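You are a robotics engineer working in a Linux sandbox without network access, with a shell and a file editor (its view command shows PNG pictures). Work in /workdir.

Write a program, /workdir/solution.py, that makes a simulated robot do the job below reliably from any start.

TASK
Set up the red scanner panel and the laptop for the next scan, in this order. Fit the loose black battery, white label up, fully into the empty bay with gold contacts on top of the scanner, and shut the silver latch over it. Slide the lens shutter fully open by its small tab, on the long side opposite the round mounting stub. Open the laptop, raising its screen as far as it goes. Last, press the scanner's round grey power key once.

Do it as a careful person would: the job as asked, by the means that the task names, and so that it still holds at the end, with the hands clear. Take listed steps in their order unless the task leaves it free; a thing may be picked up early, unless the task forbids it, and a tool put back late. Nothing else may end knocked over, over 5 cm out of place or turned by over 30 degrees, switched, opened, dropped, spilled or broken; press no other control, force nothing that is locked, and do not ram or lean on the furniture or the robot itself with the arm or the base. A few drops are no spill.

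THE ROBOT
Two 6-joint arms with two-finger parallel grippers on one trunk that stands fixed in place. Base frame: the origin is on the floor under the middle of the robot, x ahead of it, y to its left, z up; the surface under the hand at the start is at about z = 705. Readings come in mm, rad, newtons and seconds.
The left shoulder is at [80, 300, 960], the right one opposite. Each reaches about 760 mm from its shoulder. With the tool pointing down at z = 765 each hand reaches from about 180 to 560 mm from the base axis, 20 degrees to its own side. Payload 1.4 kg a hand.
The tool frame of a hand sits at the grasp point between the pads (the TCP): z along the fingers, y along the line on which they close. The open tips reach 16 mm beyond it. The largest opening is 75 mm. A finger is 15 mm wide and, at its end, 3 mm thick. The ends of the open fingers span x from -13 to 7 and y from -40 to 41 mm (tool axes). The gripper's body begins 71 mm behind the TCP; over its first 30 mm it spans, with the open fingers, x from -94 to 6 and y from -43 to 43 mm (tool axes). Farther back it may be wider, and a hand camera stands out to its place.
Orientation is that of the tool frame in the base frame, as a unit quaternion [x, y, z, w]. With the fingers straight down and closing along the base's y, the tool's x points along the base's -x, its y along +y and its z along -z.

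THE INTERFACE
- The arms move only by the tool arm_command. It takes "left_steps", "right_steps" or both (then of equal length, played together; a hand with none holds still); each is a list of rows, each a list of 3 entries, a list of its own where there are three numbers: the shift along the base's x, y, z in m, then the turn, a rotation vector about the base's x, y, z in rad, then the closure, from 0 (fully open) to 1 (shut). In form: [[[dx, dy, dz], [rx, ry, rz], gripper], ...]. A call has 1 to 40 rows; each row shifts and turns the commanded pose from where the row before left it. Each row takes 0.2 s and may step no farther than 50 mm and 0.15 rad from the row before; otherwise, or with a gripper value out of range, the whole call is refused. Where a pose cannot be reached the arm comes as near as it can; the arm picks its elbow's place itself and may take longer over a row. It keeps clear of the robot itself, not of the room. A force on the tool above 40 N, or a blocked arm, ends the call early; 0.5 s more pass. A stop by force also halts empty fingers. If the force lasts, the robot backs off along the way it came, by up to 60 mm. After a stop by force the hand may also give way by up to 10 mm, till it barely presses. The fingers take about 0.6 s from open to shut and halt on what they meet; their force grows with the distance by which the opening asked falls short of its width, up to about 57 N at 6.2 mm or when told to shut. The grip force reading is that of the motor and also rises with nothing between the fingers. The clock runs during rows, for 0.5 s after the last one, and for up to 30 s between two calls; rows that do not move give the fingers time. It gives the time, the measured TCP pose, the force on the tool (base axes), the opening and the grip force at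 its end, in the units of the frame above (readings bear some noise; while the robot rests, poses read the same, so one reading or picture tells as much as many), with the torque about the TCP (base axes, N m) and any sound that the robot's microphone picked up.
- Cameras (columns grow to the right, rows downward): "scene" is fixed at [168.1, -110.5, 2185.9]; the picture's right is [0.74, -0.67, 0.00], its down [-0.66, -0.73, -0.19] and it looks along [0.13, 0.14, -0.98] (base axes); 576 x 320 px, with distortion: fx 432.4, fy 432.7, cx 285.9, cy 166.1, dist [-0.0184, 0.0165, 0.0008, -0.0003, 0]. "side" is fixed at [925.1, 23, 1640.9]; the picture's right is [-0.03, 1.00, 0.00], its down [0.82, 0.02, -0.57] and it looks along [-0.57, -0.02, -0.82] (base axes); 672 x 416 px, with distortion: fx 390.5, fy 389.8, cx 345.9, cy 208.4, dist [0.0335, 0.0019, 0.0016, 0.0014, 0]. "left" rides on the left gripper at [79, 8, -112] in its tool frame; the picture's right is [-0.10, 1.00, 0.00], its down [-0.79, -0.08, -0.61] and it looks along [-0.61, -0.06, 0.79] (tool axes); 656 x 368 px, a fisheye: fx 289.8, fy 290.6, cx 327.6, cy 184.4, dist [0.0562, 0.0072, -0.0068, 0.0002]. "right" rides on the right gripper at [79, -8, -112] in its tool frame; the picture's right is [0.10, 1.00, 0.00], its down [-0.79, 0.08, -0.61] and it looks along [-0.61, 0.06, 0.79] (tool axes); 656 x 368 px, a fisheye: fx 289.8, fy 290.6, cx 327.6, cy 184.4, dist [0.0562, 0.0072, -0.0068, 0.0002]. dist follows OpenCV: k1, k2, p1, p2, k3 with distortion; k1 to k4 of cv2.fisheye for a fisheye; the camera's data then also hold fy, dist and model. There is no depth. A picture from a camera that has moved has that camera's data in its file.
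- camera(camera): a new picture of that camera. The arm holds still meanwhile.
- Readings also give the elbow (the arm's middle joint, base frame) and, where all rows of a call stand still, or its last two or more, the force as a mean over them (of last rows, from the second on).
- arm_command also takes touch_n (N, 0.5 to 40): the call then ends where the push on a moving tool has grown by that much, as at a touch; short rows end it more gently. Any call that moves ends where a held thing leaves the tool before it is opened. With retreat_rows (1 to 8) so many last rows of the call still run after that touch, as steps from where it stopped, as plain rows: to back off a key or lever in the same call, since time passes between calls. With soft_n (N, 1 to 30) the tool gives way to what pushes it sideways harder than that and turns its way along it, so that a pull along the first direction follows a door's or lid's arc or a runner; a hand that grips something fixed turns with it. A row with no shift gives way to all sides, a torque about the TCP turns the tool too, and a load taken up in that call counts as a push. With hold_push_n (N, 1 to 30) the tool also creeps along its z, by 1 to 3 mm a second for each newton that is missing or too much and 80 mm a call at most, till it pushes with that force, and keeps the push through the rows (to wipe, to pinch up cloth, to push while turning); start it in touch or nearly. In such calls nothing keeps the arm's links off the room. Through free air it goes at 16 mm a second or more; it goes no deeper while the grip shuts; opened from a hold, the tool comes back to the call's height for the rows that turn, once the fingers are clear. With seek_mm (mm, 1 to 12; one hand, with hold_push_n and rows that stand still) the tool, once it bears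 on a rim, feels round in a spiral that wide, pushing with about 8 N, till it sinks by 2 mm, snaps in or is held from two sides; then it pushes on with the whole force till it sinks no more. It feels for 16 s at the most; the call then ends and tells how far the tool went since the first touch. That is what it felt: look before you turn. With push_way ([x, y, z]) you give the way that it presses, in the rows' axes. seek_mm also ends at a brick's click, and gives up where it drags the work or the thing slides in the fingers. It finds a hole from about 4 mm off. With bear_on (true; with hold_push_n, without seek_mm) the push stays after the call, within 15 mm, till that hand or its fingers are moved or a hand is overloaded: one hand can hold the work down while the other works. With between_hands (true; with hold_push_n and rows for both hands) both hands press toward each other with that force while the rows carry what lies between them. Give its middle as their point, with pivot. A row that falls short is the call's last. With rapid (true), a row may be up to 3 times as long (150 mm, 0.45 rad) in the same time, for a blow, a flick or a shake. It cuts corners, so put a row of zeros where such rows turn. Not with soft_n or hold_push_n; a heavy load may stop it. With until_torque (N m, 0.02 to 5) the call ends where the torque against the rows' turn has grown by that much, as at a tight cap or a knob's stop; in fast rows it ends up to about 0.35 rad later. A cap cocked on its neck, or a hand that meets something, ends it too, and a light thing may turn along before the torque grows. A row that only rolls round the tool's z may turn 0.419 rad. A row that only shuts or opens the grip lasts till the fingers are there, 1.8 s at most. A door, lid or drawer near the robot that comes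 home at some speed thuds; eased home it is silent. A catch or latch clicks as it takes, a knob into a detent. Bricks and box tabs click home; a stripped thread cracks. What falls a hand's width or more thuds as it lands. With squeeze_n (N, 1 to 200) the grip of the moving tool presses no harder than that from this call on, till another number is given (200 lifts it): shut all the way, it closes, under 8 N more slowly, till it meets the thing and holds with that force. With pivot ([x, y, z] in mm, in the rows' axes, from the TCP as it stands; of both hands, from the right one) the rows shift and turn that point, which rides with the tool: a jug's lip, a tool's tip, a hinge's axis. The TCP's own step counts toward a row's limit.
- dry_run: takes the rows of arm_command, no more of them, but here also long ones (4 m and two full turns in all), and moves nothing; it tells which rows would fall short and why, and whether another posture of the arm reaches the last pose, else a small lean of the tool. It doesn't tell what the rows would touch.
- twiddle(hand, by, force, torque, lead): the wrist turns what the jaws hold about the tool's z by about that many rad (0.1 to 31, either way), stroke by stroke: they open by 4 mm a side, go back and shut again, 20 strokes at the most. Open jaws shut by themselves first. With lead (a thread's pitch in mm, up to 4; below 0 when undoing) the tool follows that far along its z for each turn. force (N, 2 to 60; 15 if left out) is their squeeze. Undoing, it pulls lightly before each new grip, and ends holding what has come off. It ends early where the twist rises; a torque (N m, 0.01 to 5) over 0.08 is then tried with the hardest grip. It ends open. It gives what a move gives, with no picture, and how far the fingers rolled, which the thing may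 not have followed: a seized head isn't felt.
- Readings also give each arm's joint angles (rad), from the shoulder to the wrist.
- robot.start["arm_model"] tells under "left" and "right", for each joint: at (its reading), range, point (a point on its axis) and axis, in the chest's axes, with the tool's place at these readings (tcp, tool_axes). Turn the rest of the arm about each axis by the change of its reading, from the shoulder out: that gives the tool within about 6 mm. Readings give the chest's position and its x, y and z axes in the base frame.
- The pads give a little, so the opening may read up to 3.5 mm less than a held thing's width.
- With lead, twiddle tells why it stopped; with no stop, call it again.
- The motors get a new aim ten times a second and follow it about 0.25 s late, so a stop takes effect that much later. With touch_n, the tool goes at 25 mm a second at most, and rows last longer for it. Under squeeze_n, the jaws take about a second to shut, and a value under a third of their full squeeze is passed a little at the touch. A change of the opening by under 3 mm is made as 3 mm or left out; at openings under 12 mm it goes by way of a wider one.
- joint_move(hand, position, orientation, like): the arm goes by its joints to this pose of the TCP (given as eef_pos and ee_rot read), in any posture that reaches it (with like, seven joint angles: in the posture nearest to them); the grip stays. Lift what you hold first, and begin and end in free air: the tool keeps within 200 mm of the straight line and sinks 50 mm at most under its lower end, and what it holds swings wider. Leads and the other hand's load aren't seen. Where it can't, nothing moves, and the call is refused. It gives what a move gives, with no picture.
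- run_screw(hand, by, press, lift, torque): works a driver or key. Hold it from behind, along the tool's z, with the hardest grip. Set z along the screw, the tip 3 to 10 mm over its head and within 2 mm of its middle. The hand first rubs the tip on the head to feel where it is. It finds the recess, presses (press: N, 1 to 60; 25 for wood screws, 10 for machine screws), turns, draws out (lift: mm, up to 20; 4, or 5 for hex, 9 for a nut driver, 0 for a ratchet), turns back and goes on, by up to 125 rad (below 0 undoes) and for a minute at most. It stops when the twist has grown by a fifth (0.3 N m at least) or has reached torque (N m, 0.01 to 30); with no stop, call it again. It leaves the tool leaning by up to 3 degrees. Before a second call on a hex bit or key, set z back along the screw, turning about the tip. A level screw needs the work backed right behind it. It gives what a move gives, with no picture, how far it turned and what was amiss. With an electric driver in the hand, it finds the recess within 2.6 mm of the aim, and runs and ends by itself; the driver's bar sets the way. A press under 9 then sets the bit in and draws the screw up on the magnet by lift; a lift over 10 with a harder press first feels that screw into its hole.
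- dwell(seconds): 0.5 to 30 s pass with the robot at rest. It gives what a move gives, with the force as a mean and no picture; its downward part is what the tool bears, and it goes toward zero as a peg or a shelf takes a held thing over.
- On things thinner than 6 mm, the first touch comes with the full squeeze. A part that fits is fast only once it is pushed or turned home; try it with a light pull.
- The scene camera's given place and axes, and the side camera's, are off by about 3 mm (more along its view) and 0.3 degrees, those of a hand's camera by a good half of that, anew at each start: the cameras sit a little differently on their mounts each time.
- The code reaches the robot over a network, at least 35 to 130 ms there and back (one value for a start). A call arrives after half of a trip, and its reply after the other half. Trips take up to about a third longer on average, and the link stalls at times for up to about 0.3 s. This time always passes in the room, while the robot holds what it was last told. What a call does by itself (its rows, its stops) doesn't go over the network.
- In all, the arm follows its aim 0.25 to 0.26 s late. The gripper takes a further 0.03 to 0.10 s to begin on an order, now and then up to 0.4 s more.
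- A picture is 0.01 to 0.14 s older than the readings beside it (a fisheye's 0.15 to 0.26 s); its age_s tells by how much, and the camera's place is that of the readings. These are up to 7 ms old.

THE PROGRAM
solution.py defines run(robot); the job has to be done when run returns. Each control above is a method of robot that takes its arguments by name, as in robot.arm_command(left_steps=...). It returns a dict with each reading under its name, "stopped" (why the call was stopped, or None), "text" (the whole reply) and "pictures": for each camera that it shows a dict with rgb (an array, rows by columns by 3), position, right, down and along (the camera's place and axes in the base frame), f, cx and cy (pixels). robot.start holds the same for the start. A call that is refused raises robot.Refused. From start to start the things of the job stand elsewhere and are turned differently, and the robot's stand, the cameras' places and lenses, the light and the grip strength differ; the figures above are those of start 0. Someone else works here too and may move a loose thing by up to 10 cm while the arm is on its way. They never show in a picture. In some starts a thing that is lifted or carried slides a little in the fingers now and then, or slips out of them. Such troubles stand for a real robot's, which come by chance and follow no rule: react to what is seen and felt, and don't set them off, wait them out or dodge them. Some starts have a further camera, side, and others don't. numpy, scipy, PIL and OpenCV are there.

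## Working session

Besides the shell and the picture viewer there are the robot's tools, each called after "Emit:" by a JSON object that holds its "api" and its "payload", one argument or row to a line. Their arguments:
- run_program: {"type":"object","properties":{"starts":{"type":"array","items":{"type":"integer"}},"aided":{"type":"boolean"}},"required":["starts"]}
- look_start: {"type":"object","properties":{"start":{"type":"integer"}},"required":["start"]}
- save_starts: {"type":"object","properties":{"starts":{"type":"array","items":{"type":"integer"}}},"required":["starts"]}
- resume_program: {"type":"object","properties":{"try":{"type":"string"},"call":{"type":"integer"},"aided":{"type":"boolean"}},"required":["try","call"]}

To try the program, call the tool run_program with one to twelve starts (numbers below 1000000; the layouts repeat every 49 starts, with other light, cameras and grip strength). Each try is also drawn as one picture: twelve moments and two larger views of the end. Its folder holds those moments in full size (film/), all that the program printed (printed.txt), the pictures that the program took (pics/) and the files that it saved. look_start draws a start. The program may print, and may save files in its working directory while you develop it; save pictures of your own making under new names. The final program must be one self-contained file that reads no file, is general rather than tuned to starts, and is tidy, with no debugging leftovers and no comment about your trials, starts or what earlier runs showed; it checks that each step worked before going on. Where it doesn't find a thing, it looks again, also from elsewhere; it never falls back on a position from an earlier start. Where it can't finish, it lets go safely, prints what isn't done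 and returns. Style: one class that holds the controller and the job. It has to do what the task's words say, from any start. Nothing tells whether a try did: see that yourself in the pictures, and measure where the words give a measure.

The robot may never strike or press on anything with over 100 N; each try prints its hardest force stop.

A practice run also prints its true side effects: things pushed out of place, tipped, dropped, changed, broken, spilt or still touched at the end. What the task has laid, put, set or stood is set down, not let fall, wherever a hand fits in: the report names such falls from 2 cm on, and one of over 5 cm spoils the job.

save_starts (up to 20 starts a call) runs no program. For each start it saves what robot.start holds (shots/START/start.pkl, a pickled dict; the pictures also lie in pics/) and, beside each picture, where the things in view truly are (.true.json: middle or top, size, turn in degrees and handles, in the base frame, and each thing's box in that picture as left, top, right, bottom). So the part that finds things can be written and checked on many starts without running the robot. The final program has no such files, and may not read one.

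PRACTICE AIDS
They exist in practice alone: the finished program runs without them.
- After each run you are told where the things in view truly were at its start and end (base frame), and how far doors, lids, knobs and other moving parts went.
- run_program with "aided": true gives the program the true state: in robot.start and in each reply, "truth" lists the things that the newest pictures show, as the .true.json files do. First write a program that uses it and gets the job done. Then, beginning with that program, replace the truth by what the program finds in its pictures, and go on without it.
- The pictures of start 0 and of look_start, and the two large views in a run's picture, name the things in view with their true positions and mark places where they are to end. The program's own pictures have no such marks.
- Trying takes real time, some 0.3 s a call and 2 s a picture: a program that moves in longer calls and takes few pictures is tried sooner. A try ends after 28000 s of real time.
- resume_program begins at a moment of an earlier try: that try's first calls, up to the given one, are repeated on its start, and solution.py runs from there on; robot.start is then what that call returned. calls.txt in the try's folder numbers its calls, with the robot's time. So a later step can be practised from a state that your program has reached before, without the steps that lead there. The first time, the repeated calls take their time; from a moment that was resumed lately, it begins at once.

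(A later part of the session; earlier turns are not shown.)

Emit:
{"api": "run_program", "payload": {
  "starts": [600,601,602,603,604,605,606,607,608,609,610,611]
}}

```text
start 600: the program ran to its end; ended at 331 s after 230 calls; force stops 0; side effects: none; picture: runs/072_start600/film.png
truly, at the start (base frame, mm): red scanner panel middle [322.0, -55.0, 755.0], turned 28.0 degrees; battery latch middle [286.0, -15.0, 811.0], turned to 90.0 degrees (shut 0.0, open 90.0); lens shutter middle [439.0, -7.0, 742.0], slid to 0.0 (shut 0.0, open 34.0); laptop lid middle [737.0, 190.0, 815.0], turned to 30.0 degrees (shut 0.0, open 110.0); scanner power key middle [345.0, -181.0, 775.0], slid to -0.0 (shut 0.0, open 2.0); battery pack middle [300.0, 250.0, 720.0], turned -90.0 degrees; scanner scan key middle [326.0, -146.0, 775.0], slid to -0.0 (shut 0.0, open 2.0); laptop space key middle [698.0, 246.0, 738.0], slid to -0.0 (shut 0.0, open 2.0); laptop middle [714.0, 218.0, 725.0], turned -87.0 degrees; laptop enter key middle [742.0, 110.0, 738.0], slid to -0.0 (shut 0.0, open 2.0); laptop escape key middle [788.0, 366.0, 738.0], slid to -0.0 (shut 0.0, open 2.0); laptop cord middle [616.0, 481.0, 540.0]
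truly, at the end (base frame, mm): red scanner panel middle [322.0, -55.0, 755.0], turned 28.0 degrees; battery latch middle [243.0, -1.0, 811.0], turned to 0.0 degrees (shut 0.0, open 90.0); lens shutter middle [423.0, 23.0, 742.0], slid to 34.0 (shut 0.0, open 34.0); laptop lid middle [932.0, 209.0, 848.0], turned to 130.0 degrees (shut 0.0, open 110.0); scanner power key middle [345.0, -181.0, 775.0], slid to -0.0 (shut 0.0, open 2.0); scanner scan key middle [326.0, -146.0, 775.0], slid to -0.0 (shut 0.0, open 2.0)
truly, parts that move: battery latch turns from 0 (shut) to 90 (open) degrees: 90 at the start, -0 to 90 on the way, 0 at the end; lens shutter slides from 0 (shut) to 34 (open) mm: 0 at the start, 0 to 34 on the way, 34 at the end; laptop lid turns from 0 (shut) to 110 (open) degrees: 30 at the start, 29.9 to 130 on the way, 130 at the end; scanner power key slides from 0 (shut) to 2 (open) mm: -0 at the start, -0 to 1.5 on the way, -0 at the end; scanner scan key slides from 0 (shut) to 2 (open) mm: -0 at the start, -0 to -0 on the way, -0 at the end; laptop space key slides from 0 (shut) to 2 (open) mm: -0 at the start, -0 to -0 on the way, -0 at the end; laptop enter key slides from 0 (shut) to 2 (open) mm: -0 at the start, -0 to -0 on the way, -0 at the end; laptop escape key slides from 0 (shut) to 2 (open) mm: -0 at the start, -0 to -0 on the way, -0 at the end
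All is done.

start 601: the program ran to its end; ended at 388 s after 266 calls; force stops 5, the hardest at 40 N; side effects: none; picture: runs/072_start601/film.png
truly, at the start (base frame, mm): red scanner panel middle [345.0, -104.0, 755.0], turned 118.0 degrees; battery latch middle [304.0, -139.0, 811.0], turned to 90.0 degrees (shut 0.0, open 90.0); lens shutter middle [298.0, 13.0, 742.0], slid to 0.0 (shut 0.0, open 34.0); laptop lid middle [737.0, 140.0, 815.0], turned to 30.0 degrees (shut 0.0, open 110.0); scanner power key middle [471.0, -82.0, 775.0], slid to -0.0 (shut 0.0, open 2.0); battery pack middle [300.0, 200.0, 720.0], turned -90.0 degrees; scanner scan key middle [436.0, -101.0, 775.0], slid to -0.0 (shut 0.0, open 2.0); laptop space key middle [698.0, 196.0, 738.0], slid to -0.0 (shut 0.0, open 2.0); laptop middle [714.0, 168.0, 725.0], turned -87.0 degrees; laptop escape key middle [788.0, 316.0, 738.0], slid to -0.0 (shut 0.0, open 2.0); laptop cord middle [616.0, 431.0, 540.0]; laptop enter key middle [742.0, 60.0, 738.0], slid to -0.0 (shut 0.0, open 2.0)
truly, at the end (base frame, mm): red scanner panel middle [345.0, -104.0, 755.0], turned 118.0 degrees; battery latch middle [291.0, -183.0, 811.0], turned to 0.0 degrees (shut 0.0, open 90.0); lens shutter middle [268.0, -3.0, 742.0], slid to 34.0 (shut 0.0, open 34.0); laptop lid middle [940.0, 167.0, 848.0], turned to 130.0 degrees (shut 0.0, open 110.0); scanner power key middle [471.0, -82.0, 775.0], slid to -0.0 (shut 0.0, open 2.0); battery pack middle [273.0, -193.0, 789.0], turned 118.0 degrees
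truly, parts that move: battery latch turns from 0 (shut) to 90 (open) degrees: 90 at the start, -0 to 90 on the way, 0 at the end; lens shutter slides from 0 (shut) to 34 (open) mm: 0 at the start, 0 to 34 on the way, 34 at the end; laptop lid turns from 0 (shut) to 110 (open) degrees: 30 at the start, 29.6 to 130 on the way, 130 at the end; scanner power key slides from 0 (shut) to 2 (open) mm: -0 at the start, -0 to 1.5 on the way, -0 at the end; scanner scan key slides from 0 (shut) to 2 (open) mm: -0 at the start, -0 to -0 on the way, -0 at the end; laptop space key slides from 0 (shut) to 2 (open) mm: -0 at the start, -0 to -0 on the way, -0 at the end; laptop escape key slides from 0 (shut) to 2 (open) mm: -0 at the start, -0 to -0 on the way, -0 at the end; laptop enter key slides from 0 (shut) to 2 (open) mm: -0 at the start, -0 to -0 on the way, -0 at the end
All is done.

start 602: the program ran to its end; ended at 245 s after 183 calls; force stops 0; side effects: none; picture: runs/072_start602/film.png
truly, at the start (base frame, mm): red scanner panel middle [427.0, 122.0, 755.0], turned -136.0 degrees; battery latch middle [472.0, 93.0, 811.0], turned to 90.0 degrees (shut 0.0, open 90.0); lens shutter middle [328.0, 44.0, 742.0], slid to 0.0 (shut 0.0, open 34.0); laptop lid middle [563.0, 549.0, 815.0], turned to 30.0 degrees (shut 0.0, open 110.0); scanner power key middle [371.0, 237.0, 775.0], slid to -0.0 (shut 0.0, open 2.0); scanner scan key middle [398.0, 209.0, 775.0], slid to -0.0 (shut 0.0, open 2.0); battery pack middle [212.0, 283.0, 720.0], turned -45.0 degrees; laptop space key middle [497.0, 561.0, 738.0], slid to -0.0 (shut 0.0, open 2.0); laptop middle [527.0, 553.0, 725.0], turned -42.0 degrees; laptop enter key middle [624.0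, 496.0, 738.0], slid to -0.0 (shut 0.0, open 2.0); laptop power key middle [755.0, 495.0, 738.0], slid to -0.0 (shut 0.0, open 2.0); laptop escape key middle [475.0, 710.0, 738.0], slid to -0.0 (shut 0.0, open 2.0)
truly, at the end (base frame, mm): red scanner panel middle [427.0, 122.0, 755.0], turned -136.0 degrees; battery latch middle [518.0, 92.0, 811.0], turned to 0.0 degrees (shut 0.0, open 90.0); lens shutter middle [351.0, 20.0, 742.0], slid to 34.0 (shut 0.0, open 34.0); laptop lid middle [702.0, 701.0, 848.0], turned to 130.0 degrees (shut 0.0, open 110.0); scanner power key middle [371.0, 237.0, 775.0], slid to -0.0 (shut 0.0, open 2.0); scanner scan key middle [398.0, 209.0, 775.0], slid to -0.0 (shut 0.0, open 2.0); laptop space key middle [497.0, 561.0, 738.0], slid to -0.0 (shut 0.0, open 2.0)
truly, parts that move: battery latch turns from 0 (shut) to 90 (open) degrees: 90 at the start, -0 to 90 on the way, 0 at the end; lens shutter slides from 0 (shut) to 34 (open) mm: 0 at the start, 0 to 34 on the way, 34 at the end; laptop lid turns from 0 (shut) to 110 (open) degrees: 30 at the start, 30 to 130 on the way, 130 at the end; scanner power key slides from 0 (shut) to 2 (open) mm: -0 at the start, -0 to 1.5 on the way, -0 at the end; scanner scan key slides from 0 (shut) to 2 (open) mm: -0 at the start, -0 to -0 on the way, -0 at the end; laptop space key slides from 0 (shut) to 2 (open) mm: -0 at the start, -0 to -0 on the way, -0 at the end; laptop enter key slides from 0 (shut) to 2 (open) mm: -0 at the start, -0 to -0 on the way, -0 at the end; laptop power key slides from 0 (shut) to 2 (open) mm: -0 at the start, -0 to -0 on the way, -0 at the end
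All is done.

start 603: the program ran to its end; ended at 193 s after 108 calls; force stops 0; side effects: battery tipped; picture: runs/072_start603/film.png
truly, at the start (base frame, mm): red scanner panel middle [286.0, -70.0, 755.0], turned -21.0 degrees; battery latch middle [294.0, -16.0, 811.0], turned to 90.0 degrees (shut 0.0, open 90.0); lens shutter middle [399.0, -127.0, 742.0], slid to 0.0 (shut 0.0, open 34.0); laptop lid middle [737.0, 140.0, 815.0], turned to 30.0 degrees (shut 0.0, open 110.0); scanner power key middle [206.0, -170.0, 775.0], slid to -0.0 (shut 0.0, open 2.0); battery pack middle [300.0, 200.0, 720.0], turned -90.0 degrees; scanner scan key middle [220.0, -132.0, 775.0], slid to -0.0 (shut 0.0, open 2.0); laptop space key middle [698.0, 196.0, 738.0], slid to -0.0 (shut 0.0, open 2.0); laptop middle [714.0, 168.0, 725.0], turned -87.0 degrees; laptop escape key middle [788.0, 316.0, 738.0], slid to -0.0 (shut 0.0, open 2.0); laptop cord middle [616.0, 431.0, 540.0]; laptop enter key middle [742.0, 60.0, 738.0], slid to -0.0 (shut 0.0, open 2.0)
truly, at the end (base frame, mm): red scanner panel middle [286.0, -70.0, 755.0], turned -21.0 degrees; battery latch middle [294.0, -16.0, 811.0], turned to 90.0 degrees (shut 0.0, open 90.0); lens shutter middle [399.0, -127.0, 742.0], slid to 0.0 (shut 0.0, open 34.0); laptop lid middle [737.0, 140.0, 815.0], turned to 30.0 degrees (shut 0.0, open 110.0); scanner power key middle [206.0, -170.0, 775.0], slid to -0.0 (shut 0.0, open 2.0); scanner scan key middle [220.0, -132.0, 775.0], slid to -0.0 (shut 0.0, open 2.0)
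truly, parts that move: battery latch turns from 0 (shut) to 90 (open) degrees: 90 at the start, 90 to 90 on the way, 90 at the end; lens shutter slides from 0 (shut) to 34 (open) mm: 0 at the start, 0 to 0 on the way, 0 at the end; laptop lid turns from 0 (shut) to 110 (open) degrees: 30 at the start, 30 to 30 on the way, 30 at the end; scanner power key slides from 0 (shut) to 2 (open) mm: -0 at the start, -0 to -0 on the way, -0 at the end; scanner scan key slides from 0 (shut) to 2 (open) mm: -0 at the start, -0 to -0 on the way, -0 at the end; laptop space key slides from 0 (shut) to 2 (open) mm: -0 at the start, -0 to -0 on the way, -0 at the end; laptop escape key slides from 0 (shut) to 2 (open) mm: -0 at the start, -0 to -0 on the way, -0 at the end; laptop enter key slides from 0 (shut) to 2 (open) mm: -0 at the start, -0 to -0 on the way, -0 at the end
Mishap: the battery slipped out of the fingers
Mishap: the battery is not to be seen
Mishap: the battery is out of reach
Mishap: the battery is not to be seen
Mishap: the battery is out of reach
Not done: fit the battery, shut the latch, open the shutter, open the laptop, press the power key

start 604: the program ran to its end; ended at 320 s after 239 calls; force stops 5, the hardest at 40 N; side effects: none; picture: runs/072_start604/film.png
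truly, at the start (base frame, mm): red scanner panel middle [355.0, -22.0, 755.0], turned 110.0 degrees; battery latch middle [310.0, -51.0, 811.0], turned to 90.0 degrees (shut 0.0, open 90.0); lens shutter middle [325.0, 101.0, 742.0], slid to 0.0 (shut 0.0, open 34.0); laptop lid middle [737.0, 140.0, 815.0], turned to 30.0 degrees (shut 0.0, open 110.0); scanner power key middle [483.0, -18.0, 775.0], slid to -0.0 (shut 0.0, open 2.0); battery pack middle [300.0, 200.0, 720.0], turned -90.0 degrees; scanner scan key middle [445.0, -31.0, 775.0], slid to -0.0 (shut 0.0, open 2.0); laptop space key middle [698.0, 196.0, 738.0], slid to -0.0 (shut 0.0, open 2.0); laptop middle [714.0, 168.0, 725.0], turned -87.0 degrees; laptop escape key middle [788.0, 316.0, 738.0], slid to -0.0 (shut 0.0, open 2.0); laptop cord middle [616.0, 431.0, 540.0]; laptop enter key middle [742.0, 60.0, 738.0], slid to -0.0 (shut 0.0, open 2.0)
truly, at the end (base frame, mm): red scanner panel middle [355.0, -22.0, 755.0], turned 110.0 degrees; battery latch middle [290.0, -92.0, 811.0], turned to 0.0 degrees (shut 0.0, open 90.0); lens shutter middle [293.0, 89.0, 742.0], slid to 34.0 (shut 0.0, open 34.0); laptop lid middle [929.0, 177.0, 848.0], turned to 130.0 degrees (shut 0.0, open 110.0); scanner power key middle [483.0, -18.0, 775.0], slid to -0.0 (shut 0.0, open 2.0)
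truly, parts that move: battery latch turns from 0 (shut) to 90 (open) degrees: 90 at the start, -0 to 90 on the way, 0 at the end; lens shutter slides from 0 (shut) to 34 (open) mm: 0 at the start, 0 to 34 on the way, 34 at the end; laptop lid turns from 0 (shut) to 110 (open) degrees: 30 at the start, 29.4 to 130 on the way, 130 at the end; scanner power key slides from 0 (shut) to 2 (open) mm: -0 at the start, -0 to 1.5 on the way, -0 at the end; scanner scan key slides from 0 (shut) to 2 (open) mm: -0 at the start, -0 to -0 on the way, -0 at the end; laptop space key slides from 0 (shut) to 2 (open) mm: -0 at the start, -0 to -0 on the way, -0 at the end; laptop escape key slides from 0 (shut) to 2 (open) mm: -0 at the start, -0 to -0 on the way, -0 at the end; laptop enter key slides from 0 (shut) to 2 (open) mm: -0 at the start, -0 to -0 on the way, -0 at the end
All is done.

start 605: the program ran to its end; ended at 436 s after 289 calls; force stops 1, the hardest at 40 N; side effects: none; picture: runs/072_start605/film.png
truly, at the start (base frame, mm): red scanner panel middle [613.0, -125.0, 755.0], turned 178.0 degrees; battery latch middle [624.0, -178.0, 811.0], turned to 90.0 degrees (shut 0.0, open 90.0); lens shutter middle [488.0, -108.0, 742.0], slid to 0.0 (shut 0.0, open 34.0); laptop lid middle [410.0, 287.0, 815.0], turned to 30.0 degrees (shut 0.0, open 110.0); scanner power key middle [657.0, -4.0, 775.0], slid to -0.0 (shut 0.0, open 2.0); laptop space key middle [354.0, 248.0, 738.0], slid to -0.0 (shut 0.0, open 2.0); laptop middle [382.0, 264.0, 725.0], turned 3.0 degrees; laptop enter key middle [490.0, 292.0, 738.0], slid to -0.0 (shut 0.0, open 2.0); battery pack middle [350.0, -150.0, 720.0], turned 0.0 degrees; laptop power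 key middle [584.0, 384.0, 738.0], slid to -0.0 (shut 0.0, open 2.0); keyboard enter key middle [481.0, 575.0, 807.0], slid to -0.0 (shut 0.0, open 2.0); keyboard middle [407.0, 588.0, 798.0], turned 0.0 degrees; computer mouse middle [651.0, 563.0, 802.0], turned 8.0 degrees; scanner scan key middle [656.0, -44.0, 775.0], slid to -0.0 (shut 0.0, open 2.0); monitor middle [461.0, 769.0, 1022.0], turned -10.0 degrees
truly, at the end (base frame, mm): red scanner panel middle [599.0, -112.0, 755.0], turned 170.0 degrees; battery latch middle [628.0, -203.0, 811.0], turned to 0.0 degrees (shut 0.0, open 90.0); lens shutter middle [472.0, -110.0, 742.0], slid to 34.0 (shut 0.0, open 34.0); laptop lid middle [401.0, 492.0, 848.0], turned to 130.0 degrees (shut 0.0, open 110.0); scanner power key middle [660.0, 1.0, 775.0], slid to -0.0 (shut 0.0, open 2.0); keyboard middle [407.0, 588.0, 798.0], turned 0.0 degrees; monitor middle [461.0, 769.0, 1022.0], turned -10.0 degrees; laptop escape key middle [234.0, 338.0, 738.0], slid to -0.0 (shut 0.0, open 2.0); laptop space key middle [354.0, 248.0, 738.0], slid to -0.0 (shut 0.0, open 2.0); laptop middle [381.0, 264.0, 725.0], turned 3.0 degrees
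truly, parts that move: battery latch turns from 0 (shut) to 90 (open) degrees: 90 at the start, 0 to 90 on the way, 0 at the end; lens shutter slides from 0 (shut) to 34 (open) mm: 0 at the start, 0 to 34 on the way, 34 at the end; laptop lid turns from 0 (shut) to 110 (open) degrees: 30 at the start, 30 to 130 on the way, 130 at the end; scanner power key slides from 0 (shut) to 2 (open) mm: -0 at the start, -0 to 1.5 on the way, -0 at the end; laptop space key slides from 0 (shut) to 2 (open) mm: -0 at the start, -0 to -0 on the way, -0 at the end; laptop enter key slides from 0 (shut) to 2 (open) mm: -0 at the start, -0 to -0 on the way, -0 at the end; laptop power key slides from 0 (shut) to 2 (open) mm: -0 at the start, -0 to -0 on the way, -0 at the end; keyboard enter key slides from 0 (shut) to 2 (open) mm: -0 at the start, -0 to -0 on the way, -0 at the end
All is done.

start 606: the program ran to its end; ended at 597 s after 386 calls; force stops 4, the hardest at 40 N; side effects: none; picture: runs/072_start606/film.png
truly, at the start (base frame, mm): red scanner panel middle [711.0, -145.0, 755.0], turned -162.0 degrees; battery latch middle [739.0, -191.0, 811.0], turned to 90.0 degrees (shut 0.0, open 90.0); lens shutter middle [587.0, -170.0, 742.0], slid to 0.0 (shut 0.0, open 34.0); laptop lid middle [510.0, 287.0, 815.0], turned to 30.0 degrees (shut 0.0, open 110.0); scanner power key middle [712.0, -17.0, 775.0], slid to -0.0 (shut 0.0, open 2.0); laptop space key middle [454.0, 248.0, 738.0], slid to -0.0 (shut 0.0, open 2.0); laptop middle [482.0, 264.0, 725.0], turned 3.0 degrees; battery pack middle [450.0, -150.0, 720.0], turned 0.0 degrees; laptop enter key middle [590.0, 292.0, 738.0], slid to -0.0 (shut 0.0, open 2.0); keyboard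 middle [507.0, 588.0, 798.0], turned 0.0 degrees; keyboard enter key middle [581.0, 575.0, 807.0], slid to -0.0 (shut 0.0, open 2.0); laptop cord middle [219.0, 166.0, 540.0]; scanner scan key middle [724.0, -55.0, 775.0], slid to -0.0 (shut 0.0, open 2.0)
truly, at the end (base frame, mm): red scanner panel middle [720.0, -122.0, 755.0], turned -159.0 degrees; battery latch middle [792.0, -185.0, 811.0], turned to 0.0 degrees (shut 0.0, open 90.0); lens shutter middle [610.0, -187.0, 742.0], slid to 34.0 (shut 0.0, open 34.0); laptop lid middle [501.0, 492.0, 848.0], turned to 129.9 degrees (shut 0.0, open 110.0); scanner power key middle [713.0, 6.0, 775.0], slid to -0.0 (shut 0.0, open 2.0); laptop escape key middle [334.0, 338.0, 738.0], slid to -0.0 (shut 0.0, open 2.0); keyboard middle [507.0, 588.0, 798.0], turned 0.0 degrees; monitor middle [561.0, 769.0, 1022.0], turned -10.0 degrees
truly, parts that move: battery latch turns from 0 (shut) to 90 (open) degrees: 90 at the start, -0 to 90 on the way, 0 at the end; lens shutter slides from 0 (shut) to 34 (open) mm: 0 at the start, 0 to 34 on the way, 34 at the end; laptop lid turns from 0 (shut) to 110 (open) degrees: 30 at the start, 30 to 130 on the way, 129.9 at the end; scanner power key slides from 0 (shut) to 2 (open) mm: -0 at the start, -0 to 1.5 on the way, -0 at the end; laptop space key slides from 0 (shut) to 2 (open) mm: -0 at the start, -0 to -0 on the way, -0 at the end; laptop enter key slides from 0 (shut) to 2 (open) mm: -0 at the start, -0 to -0 on the way, -0 at the end; keyboard enter key slides from 0 (shut) to 2 (open) mm: -0 at the start, -0 to -0 on the way, -0 at the end; scanner scan key slides from 0 (shut) to 2 (open) mm: -0 at the start, -0 to -0 on the way, -0 at the end
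All is done.

start 607: the program ran to its end; ended at 220 s after 175 calls; force stops 0; side effects: none; picture: runs/072_start607/film.png
truly, at the start (base frame, mm): red scanner panel middle [404.0, 114.0, 755.0], turned 91.0 degrees; battery latch middle [352.0, 101.0, 811.0], turned to 90.0 degrees (shut 0.0, open 90.0); lens shutter middle [415.0, 240.0, 742.0], slid to 0.0 (shut 0.0, open 34.0); laptop lid middle [563.0, 549.0, 815.0], turned to 30.0 degrees (shut 0.0, open 110.0); scanner power key middle [527.0, 78.0, 775.0], slid to -0.0 (shut 0.0, open 2.0); battery pack middle [212.0, 283.0, 720.0], turned -45.0 degrees; scanner scan key middle [487.0, 77.0, 775.0], slid to -0.0 (shut 0.0, open 2.0); laptop space key middle [497.0, 561.0, 738.0], slid to -0.0 (shut 0.0, open 2.0); laptop middle [527.0, 553.0, 725.0], turned -42.0 degrees; laptop enter key middle [624.0, 496.0, 738.0], slid to -0.0 (shut 0.0, open 2.0); laptop power key middle [755.0, 495.0, 738.0], slid to -0.0 (shut 0.0, open 2.0); laptop escape key middle [475.0, 710.0, 738.0], slid to -0.0 (shut 0.0, open 2.0)
truly, at the end (base frame, mm): red scanner panel middle [404.0, 114.0, 755.0], turned 91.0 degrees; battery latch middle [321.0, 67.0, 811.0], turned to 0.0 degrees (shut 0.0, open 90.0); laptop lid middle [702.0, 700.0, 848.0], turned to 129.9 degrees (shut 0.0, open 110.0); scanner power key middle [527.0, 78.0, 775.0], slid to -0.0 (shut 0.0, open 2.0); laptop space key middle [497.0, 562.0, 738.0], slid to -0.0 (shut 0.0, open 2.0)
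truly, parts that move: battery latch turns from 0 (shut) to 90 (open) degrees: 90 at the start, 0 to 90 on the way, 0 at the end; lens shutter slides from 0 (shut) to 34 (open) mm: 0 at the start, 0 to 34 on the way, 34 at the end; laptop lid turns from 0 (shut) to 110 (open) degrees: 30 at the start, 30 to 130 on the way, 129.9 at the end; scanner power key slides from 0 (shut) to 2 (open) mm: -0 at the start, -0 to 1.5 on the way, -0 at the end; scanner scan key slides from 0 (shut) to 2 (open) mm: -0 at the start, -0 to -0 on the way, -0 at the end; laptop space key slides from 0 (shut) to 2 (open) mm: -0 at the start, -0 to -0 on the way, -0 at the end; laptop enter key slides from 0 (shut) to 2 (open) mm: -0 at the start, -0 to -0 on the way, -0 at the end; laptop power key slides from 0 (shut) to 2 (open) mm: -0 at the start, -0 to -0 on the way, -0 at the end
All is done.

start 608: the program ran to its end; ended at 370 s after 256 calls; force stops 1, the hardest at 40 N; side effects: none; picture: runs/072_start608/film.png
truly, at the start (base frame, mm): red scanner panel middle [371.0, -200.0, 755.0], turned 157.0 degrees; battery latch middle [361.0, -253.0, 811.0], turned to 90.0 degrees (shut 0.0, open 90.0); lens shutter middle [261.0, -138.0, 742.0], slid to 0.0 (shut 0.0, open 34.0); laptop lid middle [737.0, 140.0, 815.0], turned to 30.0 degrees (shut 0.0, open 110.0); scanner power key middle [456.0, -103.0, 775.0], slid to -0.0 (shut 0.0, open 2.0); scanner scan key middle [440.0, -140.0, 775.0], slid to -0.0 (shut 0.0, open 2.0); battery pack middle [300.0, 200.0, 720.0], turned -90.0 degrees; laptop space key middle [698.0, 196.0, 738.0], slid to -0.0 (shut 0.0, open 2.0); laptop middle [714.0, 168.0, 725.0], turned -87.0 degrees; laptop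 escape key middle [788.0, 316.0, 738.0], slid to -0.0 (shut 0.0, open 2.0); laptop cord middle [616.0, 431.0, 540.0]; laptop enter key middle [742.0, 60.0, 738.0], slid to -0.0 (shut 0.0, open 2.0)
truly, at the end (base frame, mm): red scanner panel middle [371.0, -200.0, 755.0], turned 157.0 degrees; battery latch middle [378.0, -295.0, 811.0], turned to 0.0 degrees (shut 0.0, open 90.0); lens shutter middle [248.0, -169.0, 742.0], slid to 34.0 (shut 0.0, open 34.0); laptop lid middle [939.0, 161.0, 848.0], turned to 130.0 degrees (shut 0.0, open 110.0); scanner power key middle [456.0, -103.0, 775.0], slid to -0.0 (shut 0.0, open 2.0); battery pack middle [370.0, -314.0, 789.0], turned 157.0 degrees
truly, parts that move: battery latch turns from 0 (shut) to 90 (open) degrees: 90 at the start, -0 to 90 on the way, 0 at the end; lens shutter slides from 0 (shut) to 34 (open) mm: 0 at the start, 0 to 34 on the way, 34 at the end; laptop lid turns from 0 (shut) to 110 (open) degrees: 30 at the start, 29.7 to 130 on the way, 130 at the end; scanner power key slides from 0 (shut) to 2 (open) mm: -0 at the start, -0 to 1.5 on the way, -0 at the end; scanner scan key slides from 0 (shut) to 2 (open) mm: -0 at the start, -0 to -0 on the way, -0 at the end; laptop space key slides from 0 (shut) to 2 (open) mm: -0 at the start, -0 to -0 on the way, -0 at the end; laptop escape key slides from 0 (shut) to 2 (open) mm: -0 at the start, -0 to -0 on the way, -0 at the end; laptop enter key slides from 0 (shut) to 2 (open) mm: -0 at the start, -0 to -0 on the way, -0 at the end
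All is done.

start 609: the program ran to its end; ended at 391 s after 268 calls; force stops 4, the hardest at 40 N; side effects: none; picture: runs/072_start609/film.png
truly, at the start (base frame, mm): red scanner panel middle [348.0, -18.0, 755.0], turned 90.0 degrees; battery latch middle [295.0, -30.0, 811.0], turned to 90.0 degrees (shut 0.0, open 90.0); lens shutter middle [362.0, 107.0, 742.0], slid to 0.0 (shut 0.0, open 34.0); laptop lid middle [737.0, 140.0, 815.0], turned to 30.0 degrees (shut 0.0, open 110.0); scanner power key middle [470.0, -59.0, 775.0], slid to -0.0 (shut 0.0, open 2.0); battery pack middle [300.0, 200.0, 720.0], turned -90.0 degrees; scanner scan key middle [430.0, -59.0, 775.0], slid to -0.0 (shut 0.0, open 2.0); laptop space key middle [698.0, 196.0, 738.0], slid to -0.0 (shut 0.0, open 2.0); laptop middle [714.0, 168.0, 725.0], turned -87.0 degrees; laptop escape key middle [788.0, 316.0, 738.0], slid to -0.0 (shut 0.0, open 2.0); laptop cord middle [616.0, 431.0, 540.0]; laptop enter key middle [742.0, 60.0, 738.0], slid to -0.0 (shut 0.0, open 2.0)
truly, at the end (base frame, mm): red scanner panel middle [348.0, -18.0, 755.0], turned 90.0 degrees; battery latch middle [263.0, -62.0, 811.0], turned to 0.0 degrees (shut 0.0, open 90.0); lens shutter middle [328.0, 107.0, 742.0], slid to 34.0 (shut 0.0, open 34.0); laptop lid middle [946.0, 160.0, 848.0], turned to 130.0 degrees (shut 0.0, open 110.0); scanner power key middle [469.0, -59.0, 775.0], slid to -0.0 (shut 0.0, open 2.0)
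truly, parts that move: battery latch turns from 0 (shut) to 90 (open) degrees: 90 at the start, -0 to 90 on the way, 0 at the end; lens shutter slides from 0 (shut) to 34 (open) mm: 0 at the start, 0 to 34 on the way, 34 at the end; laptop lid turns from 0 (shut) to 110 (open) degrees: 30 at the start, 29.4 to 130 on the way, 130 at the end; scanner power key slides from 0 (shut) to 2 (open) mm: -0 at the start, -0 to 1.5 on the way, -0 at the end; scanner scan key slides from 0 (shut) to 2 (open) mm: -0 at the start, -0 to -0 on the way, -0 at the end; laptop space key slides from 0 (shut) to 2 (open) mm: -0 at the start, -0 to -0 on the way, -0 at the end; laptop escape key slides from 0 (shut) to 2 (open) mm: -0 at the start, -0 to -0 on the way, -0 at the end; laptop enter key slides from 0 (shut) to 2 (open) mm: -0 at the start, -0 to -0 on the way, -0 at the end
All is done.

start 610: the program ran to its end; ended at 373 s after 241 calls; force stops 3, the hardest at 40 N; side effects: none; picture: runs/072_start610/film.png
truly, at the start (base frame, mm): red scanner panel middle [299.0, -51.0, 755.0], turned -22.0 degrees; battery latch middle [307.0, 2.0, 811.0], turned to 90.0 degrees (shut 0.0, open 90.0); lens shutter middle [410.0, -110.0, 742.0], slid to 0.0 (shut 0.0, open 34.0); laptop lid middle [737.0, 240.0, 815.0], turned to 30.0 degrees (shut 0.0, open 110.0); scanner power key middle [216.0, -149.0, 775.0], slid to -0.0 (shut 0.0, open 2.0); battery pack middle [300.0, 300.0, 720.0], turned -90.0 degrees; scanner scan key middle [231.0, -112.0, 775.0], slid to -0.0 (shut 0.0, open 2.0); laptop space key middle [698.0, 296.0, 738.0], slid to -0.0 (shut 0.0, open 2.0); laptop middle [714.0, 268.0, 725.0], turned -87.0 degrees; laptop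 enter key middle [742.0, 160.0, 738.0], slid to -0.0 (shut 0.0, open 2.0)
truly, at the end (base frame, mm): red scanner panel middle [299.0, -51.0, 755.0], turned -22.0 degrees; battery latch middle [289.0, 44.0, 811.0], turned to 0.0 degrees (shut 0.0, open 90.0); lens shutter middle [423.0, -79.0, 742.0], slid to 34.0 (shut 0.0, open 34.0); laptop lid middle [937.0, 264.0, 848.0], turned to 130.0 degrees (shut 0.0, open 110.0); scanner power key middle [216.0, -149.0, 775.0], slid to -0.0 (shut 0.0, open 2.0)
truly, parts that move: battery latch turns from 0 (shut) to 90 (open) degrees: 90 at the start, -0 to 90 on the way, 0 at the end; lens shutter slides from 0 (shut) to 34 (open) mm: 0 at the start, 0 to 34 on the way, 34 at the end; laptop lid turns from 0 (shut) to 110 (open) degrees: 30 at the start, 29.6 to 130 on the way, 130 at the end; scanner power key slides from 0 (shut) to 2 (open) mm: -0 at the start, -0 to 1.5 on the way, -0 at the end; scanner scan key slides from 0 (shut) to 2 (open) mm: -0 at the start, -0 to -0 on the way, -0 at the end; laptop space key slides from 0 (shut) to 2 (open) mm: -0 at the start, -0 to -0 on the way, -0 at the end; laptop enter key slides from 0 (shut) to 2 (open) mm: -0 at the start, -0 to -0 on the way, -0 at the end; laptop power key slides from 0 (shut) to 2 (open) mm: -0 at the start, -0 to -0 on the way, -0 at the end
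All is done.

start 611: the program ran to its end; ended at 365 s after 256 calls; force stops 5, the hardest at 40 N; side effects: none; picture: runs/072_start611/film.png
truly, at the start (base frame, mm): red scanner panel middle [328.0, -100.0, 755.0], turned -34.0 degrees; battery latch middle [347.0, -49.0, 811.0], turned to 90.0 degrees (shut 0.0, open 90.0); lens shutter middle [426.0, -180.0, 742.0], slid to 0.0 (shut 0.0, open 34.0); laptop lid middle [737.0, 140.0, 815.0], turned to 30.0 degrees (shut 0.0, open 110.0); scanner power key middle [228.0, -179.0, 775.0], slid to -0.0 (shut 0.0, open 2.0); battery pack middle [300.0, 200.0, 720.0], turned -90.0 degrees; scanner scan key middle [250.0, -146.0, 775.0], slid to -0.0 (shut 0.0, open 2.0); laptop space key middle [698.0, 196.0, 738.0], slid to -0.0 (shut 0.0, open 2.0); laptop middle [714.0, 168.0, 725.0], turned -87.0 degrees; laptop escape key middle [788.0, 316.0, 738.0], slid to -0.0 (shut 0.0, open 2.0); laptop cord middle [616.0, 431.0, 540.0]
truly, at the end (base frame, mm): red scanner panel middle [329.0, -100.0, 755.0], turned -34.0 degrees; battery latch middle [339.0, -4.0, 811.0], turned to 0.0 degrees (shut 0.0, open 90.0); lens shutter middle [445.0, -152.0, 742.0], slid to 34.0 (shut 0.0, open 34.0); laptop lid middle [936.0, 159.0, 848.0], turned to 130.0 degrees (shut 0.0, open 110.0); scanner power key middle [228.0, -179.0, 775.0], slid to -0.0 (shut 0.0, open 2.0); scanner scan key middle [250.0, -146.0, 775.0], slid to -0.0 (shut 0.0, open 2.0)
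truly, parts that move: battery latch turns from 0 (shut) to 90 (open) degrees: 90 at the start, -0 to 90 on the way, 0 at the end; lens shutter slides from 0 (shut) to 34 (open) mm: 0 at the start, 0 to 34 on the way, 34 at the end; laptop lid turns from 0 (shut) to 110 (open) degrees: 30 at the start, 30 to 130 on the way, 130 at the end; scanner power key slides from 0 (shut) to 2 (open) mm: -0 at the start, -0 to 1.5 on the way, -0 at the end; scanner scan key slides from 0 (shut) to 2 (open) mm: -0 at the start, -0 to -0 on the way, -0 at the end; laptop space key slides from 0 (shut) to 2 (open) mm: -0 at the start, -0 to -0 on the way, -0 at the end; laptop escape key slides from 0 (shut) to 2 (open) mm: -0 at the start, -0 to -0 on the way, -0 at the end; laptop enter key slides from 0 (shut) to 2 (open) mm: -0 at the start, -0 to -0 on the way, -0 at the end
Mishap: the display stays dark
All is done.
```

```bash
cd /workdir && cat runs/072_start603/calls.txt | cut -c1-200 | tail -90; ls runs/072_start603/pics | tr '\n' ' '
```

```text
19 22.1 s camera
20 23.1 s arm_command
21 24.7 s arm_command
22 24.7 s camera
23 26.0 s arm_command
24 26.9 s arm_command
25 28.5 s arm_command
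26 29.8 s arm_command
27 29.9 s camera
28 32.4 s arm_command
29 33.2 s arm_command
30 36.3 s arm_command
31 36.4 s camera
32 36.4 s camera
33 36.6 s camera
34 36.7 s camera
35 40.2 s arm_command
36 40.3 s camera
37 45.3 s arm_command
38 45.3 s camera
39 45.4 s camera
40 50.9 s arm_command
41 51.0 s camera
42 54.3 s arm_command
43 54.3 s camera
44 59.9 s arm_command
45 63.7 s arm_command
46 63.7 s camera
47 68.9 s arm_command
48 72.3 s arm_command
49 72.3 s camera
50 76.8 s arm_command
51 76.9 s camera
52 82.7 s arm_command
53 86.1 s arm_command
54 86.2 s camera
55 91.1 s arm_command
56 94.7 s arm_command
57 94.8 s camera
58 97.5 s arm_command
59 101.0 s arm_command
60 101.1 s camera
61 101.1 s camera
62 101.3 s camera
63 101.3 s camera
64 104.9 s arm_command
65 104.9 s camera
66 110.5 s arm_command
67 113.8 s arm_command
68 113.9 s camera
69 113.9 s camera
70 114.1 s camera
71 114.1 s camera
72 118.3 s arm_command
73 118.3 s camera
74 123.6 s arm_command
75 123.6 s camera
76 123.7 s camera
77 129.3 s arm_command
78 129.3 s camera
79 132.5 s arm_command
80 132.6 s camera
81 138.3 s arm_command
82 142.1 s arm_command
83 142.1 s camera
84 147.6 s arm_command
85 151.0 s arm_command
86 151.0 s camera
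87 155.6 s arm_command
88 155.6 s camera
89 161.8 s arm_command
90 165.2 s arm_command
91 165.2 s camera
92 170.1 s arm_command
93 173.6 s arm_command
94 173.7 s camera
95 176.4 s arm_command
96 180.0 s arm_command
97 180.1 s camera
98 180.1 s camera
99 180.3 s camera
100 180.3 s camera
101 184.3 s arm_command
102 184.3 s camera
103 189.2 s arm_command
104 193.0 s arm_command
105 193.0 s camera
106 193.1 s camera
107 193.2 s camera
108 193.3 s camera
000_left.json 000_left.png 000_right.json 000_right.png 000_scene.json 000_scene.png 000_side.json 000_side.png 001_left.json 001_left.png 004_right.json 004_right.png 008_scene.json 008_scene.png 009_side.json 009_side.png 010_scene.json 010_scene.png 011_side.json 011_side.png 012_scene.json 012_scene.png 013_side.json 013_side.png 015_left.json 015_left.png 018_left.json 018_left.png 021_left.json 021_left.png 025_left.json 025_left.png 031_left.json 031_left.png 036_scene.json 036_scene.png 037_side.json 037_side.png 038_scene.json 038_scene.png 039_side.json 039_side.png 041_left.json 041_left.png 044_scene.json 044_scene.png 045_side.json 045_side.png 048_right.json 048_right.png 050_right.json 050_right.png 054_left.json 054_left.png 058_right.json 058_right.png 061_right.json 061_right.png 065_left.json 065_left.png 069_right.json 069_right.png 073_scene.json 073_scene.png 074_side.json 074_side.png 075_scene.json 075_scene.png 076_side.json 076_side.png 078_left.json 078_left.png 082_scene.json 082_scene.png 083_side.json 083_side.png 084_scene.json 084_scene.png 085_side.json 085_side.png 087_left.json 087_left.png 090_scene.json 090_scene.png 091_side.json 091_side.png 093_right.json 093_right.png 096_right.json 096_right.png 100_left.json 100_left.png 104_right.json 104_right.png 106_right.json 106_right.png 110_left.json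 110_left.png 114_right.json 114_right.png 117_scene.json 117_scene.png 118_side.json 118_side.png 119_scene.json 119_scene.png 120_side.json 120_side.png 122_left.json 122_left.png 126_scene.json 126_scene.png 127_side.json 127_side.png 128_scene.json 128_scene.png 129_side.json 129_side.png 
```

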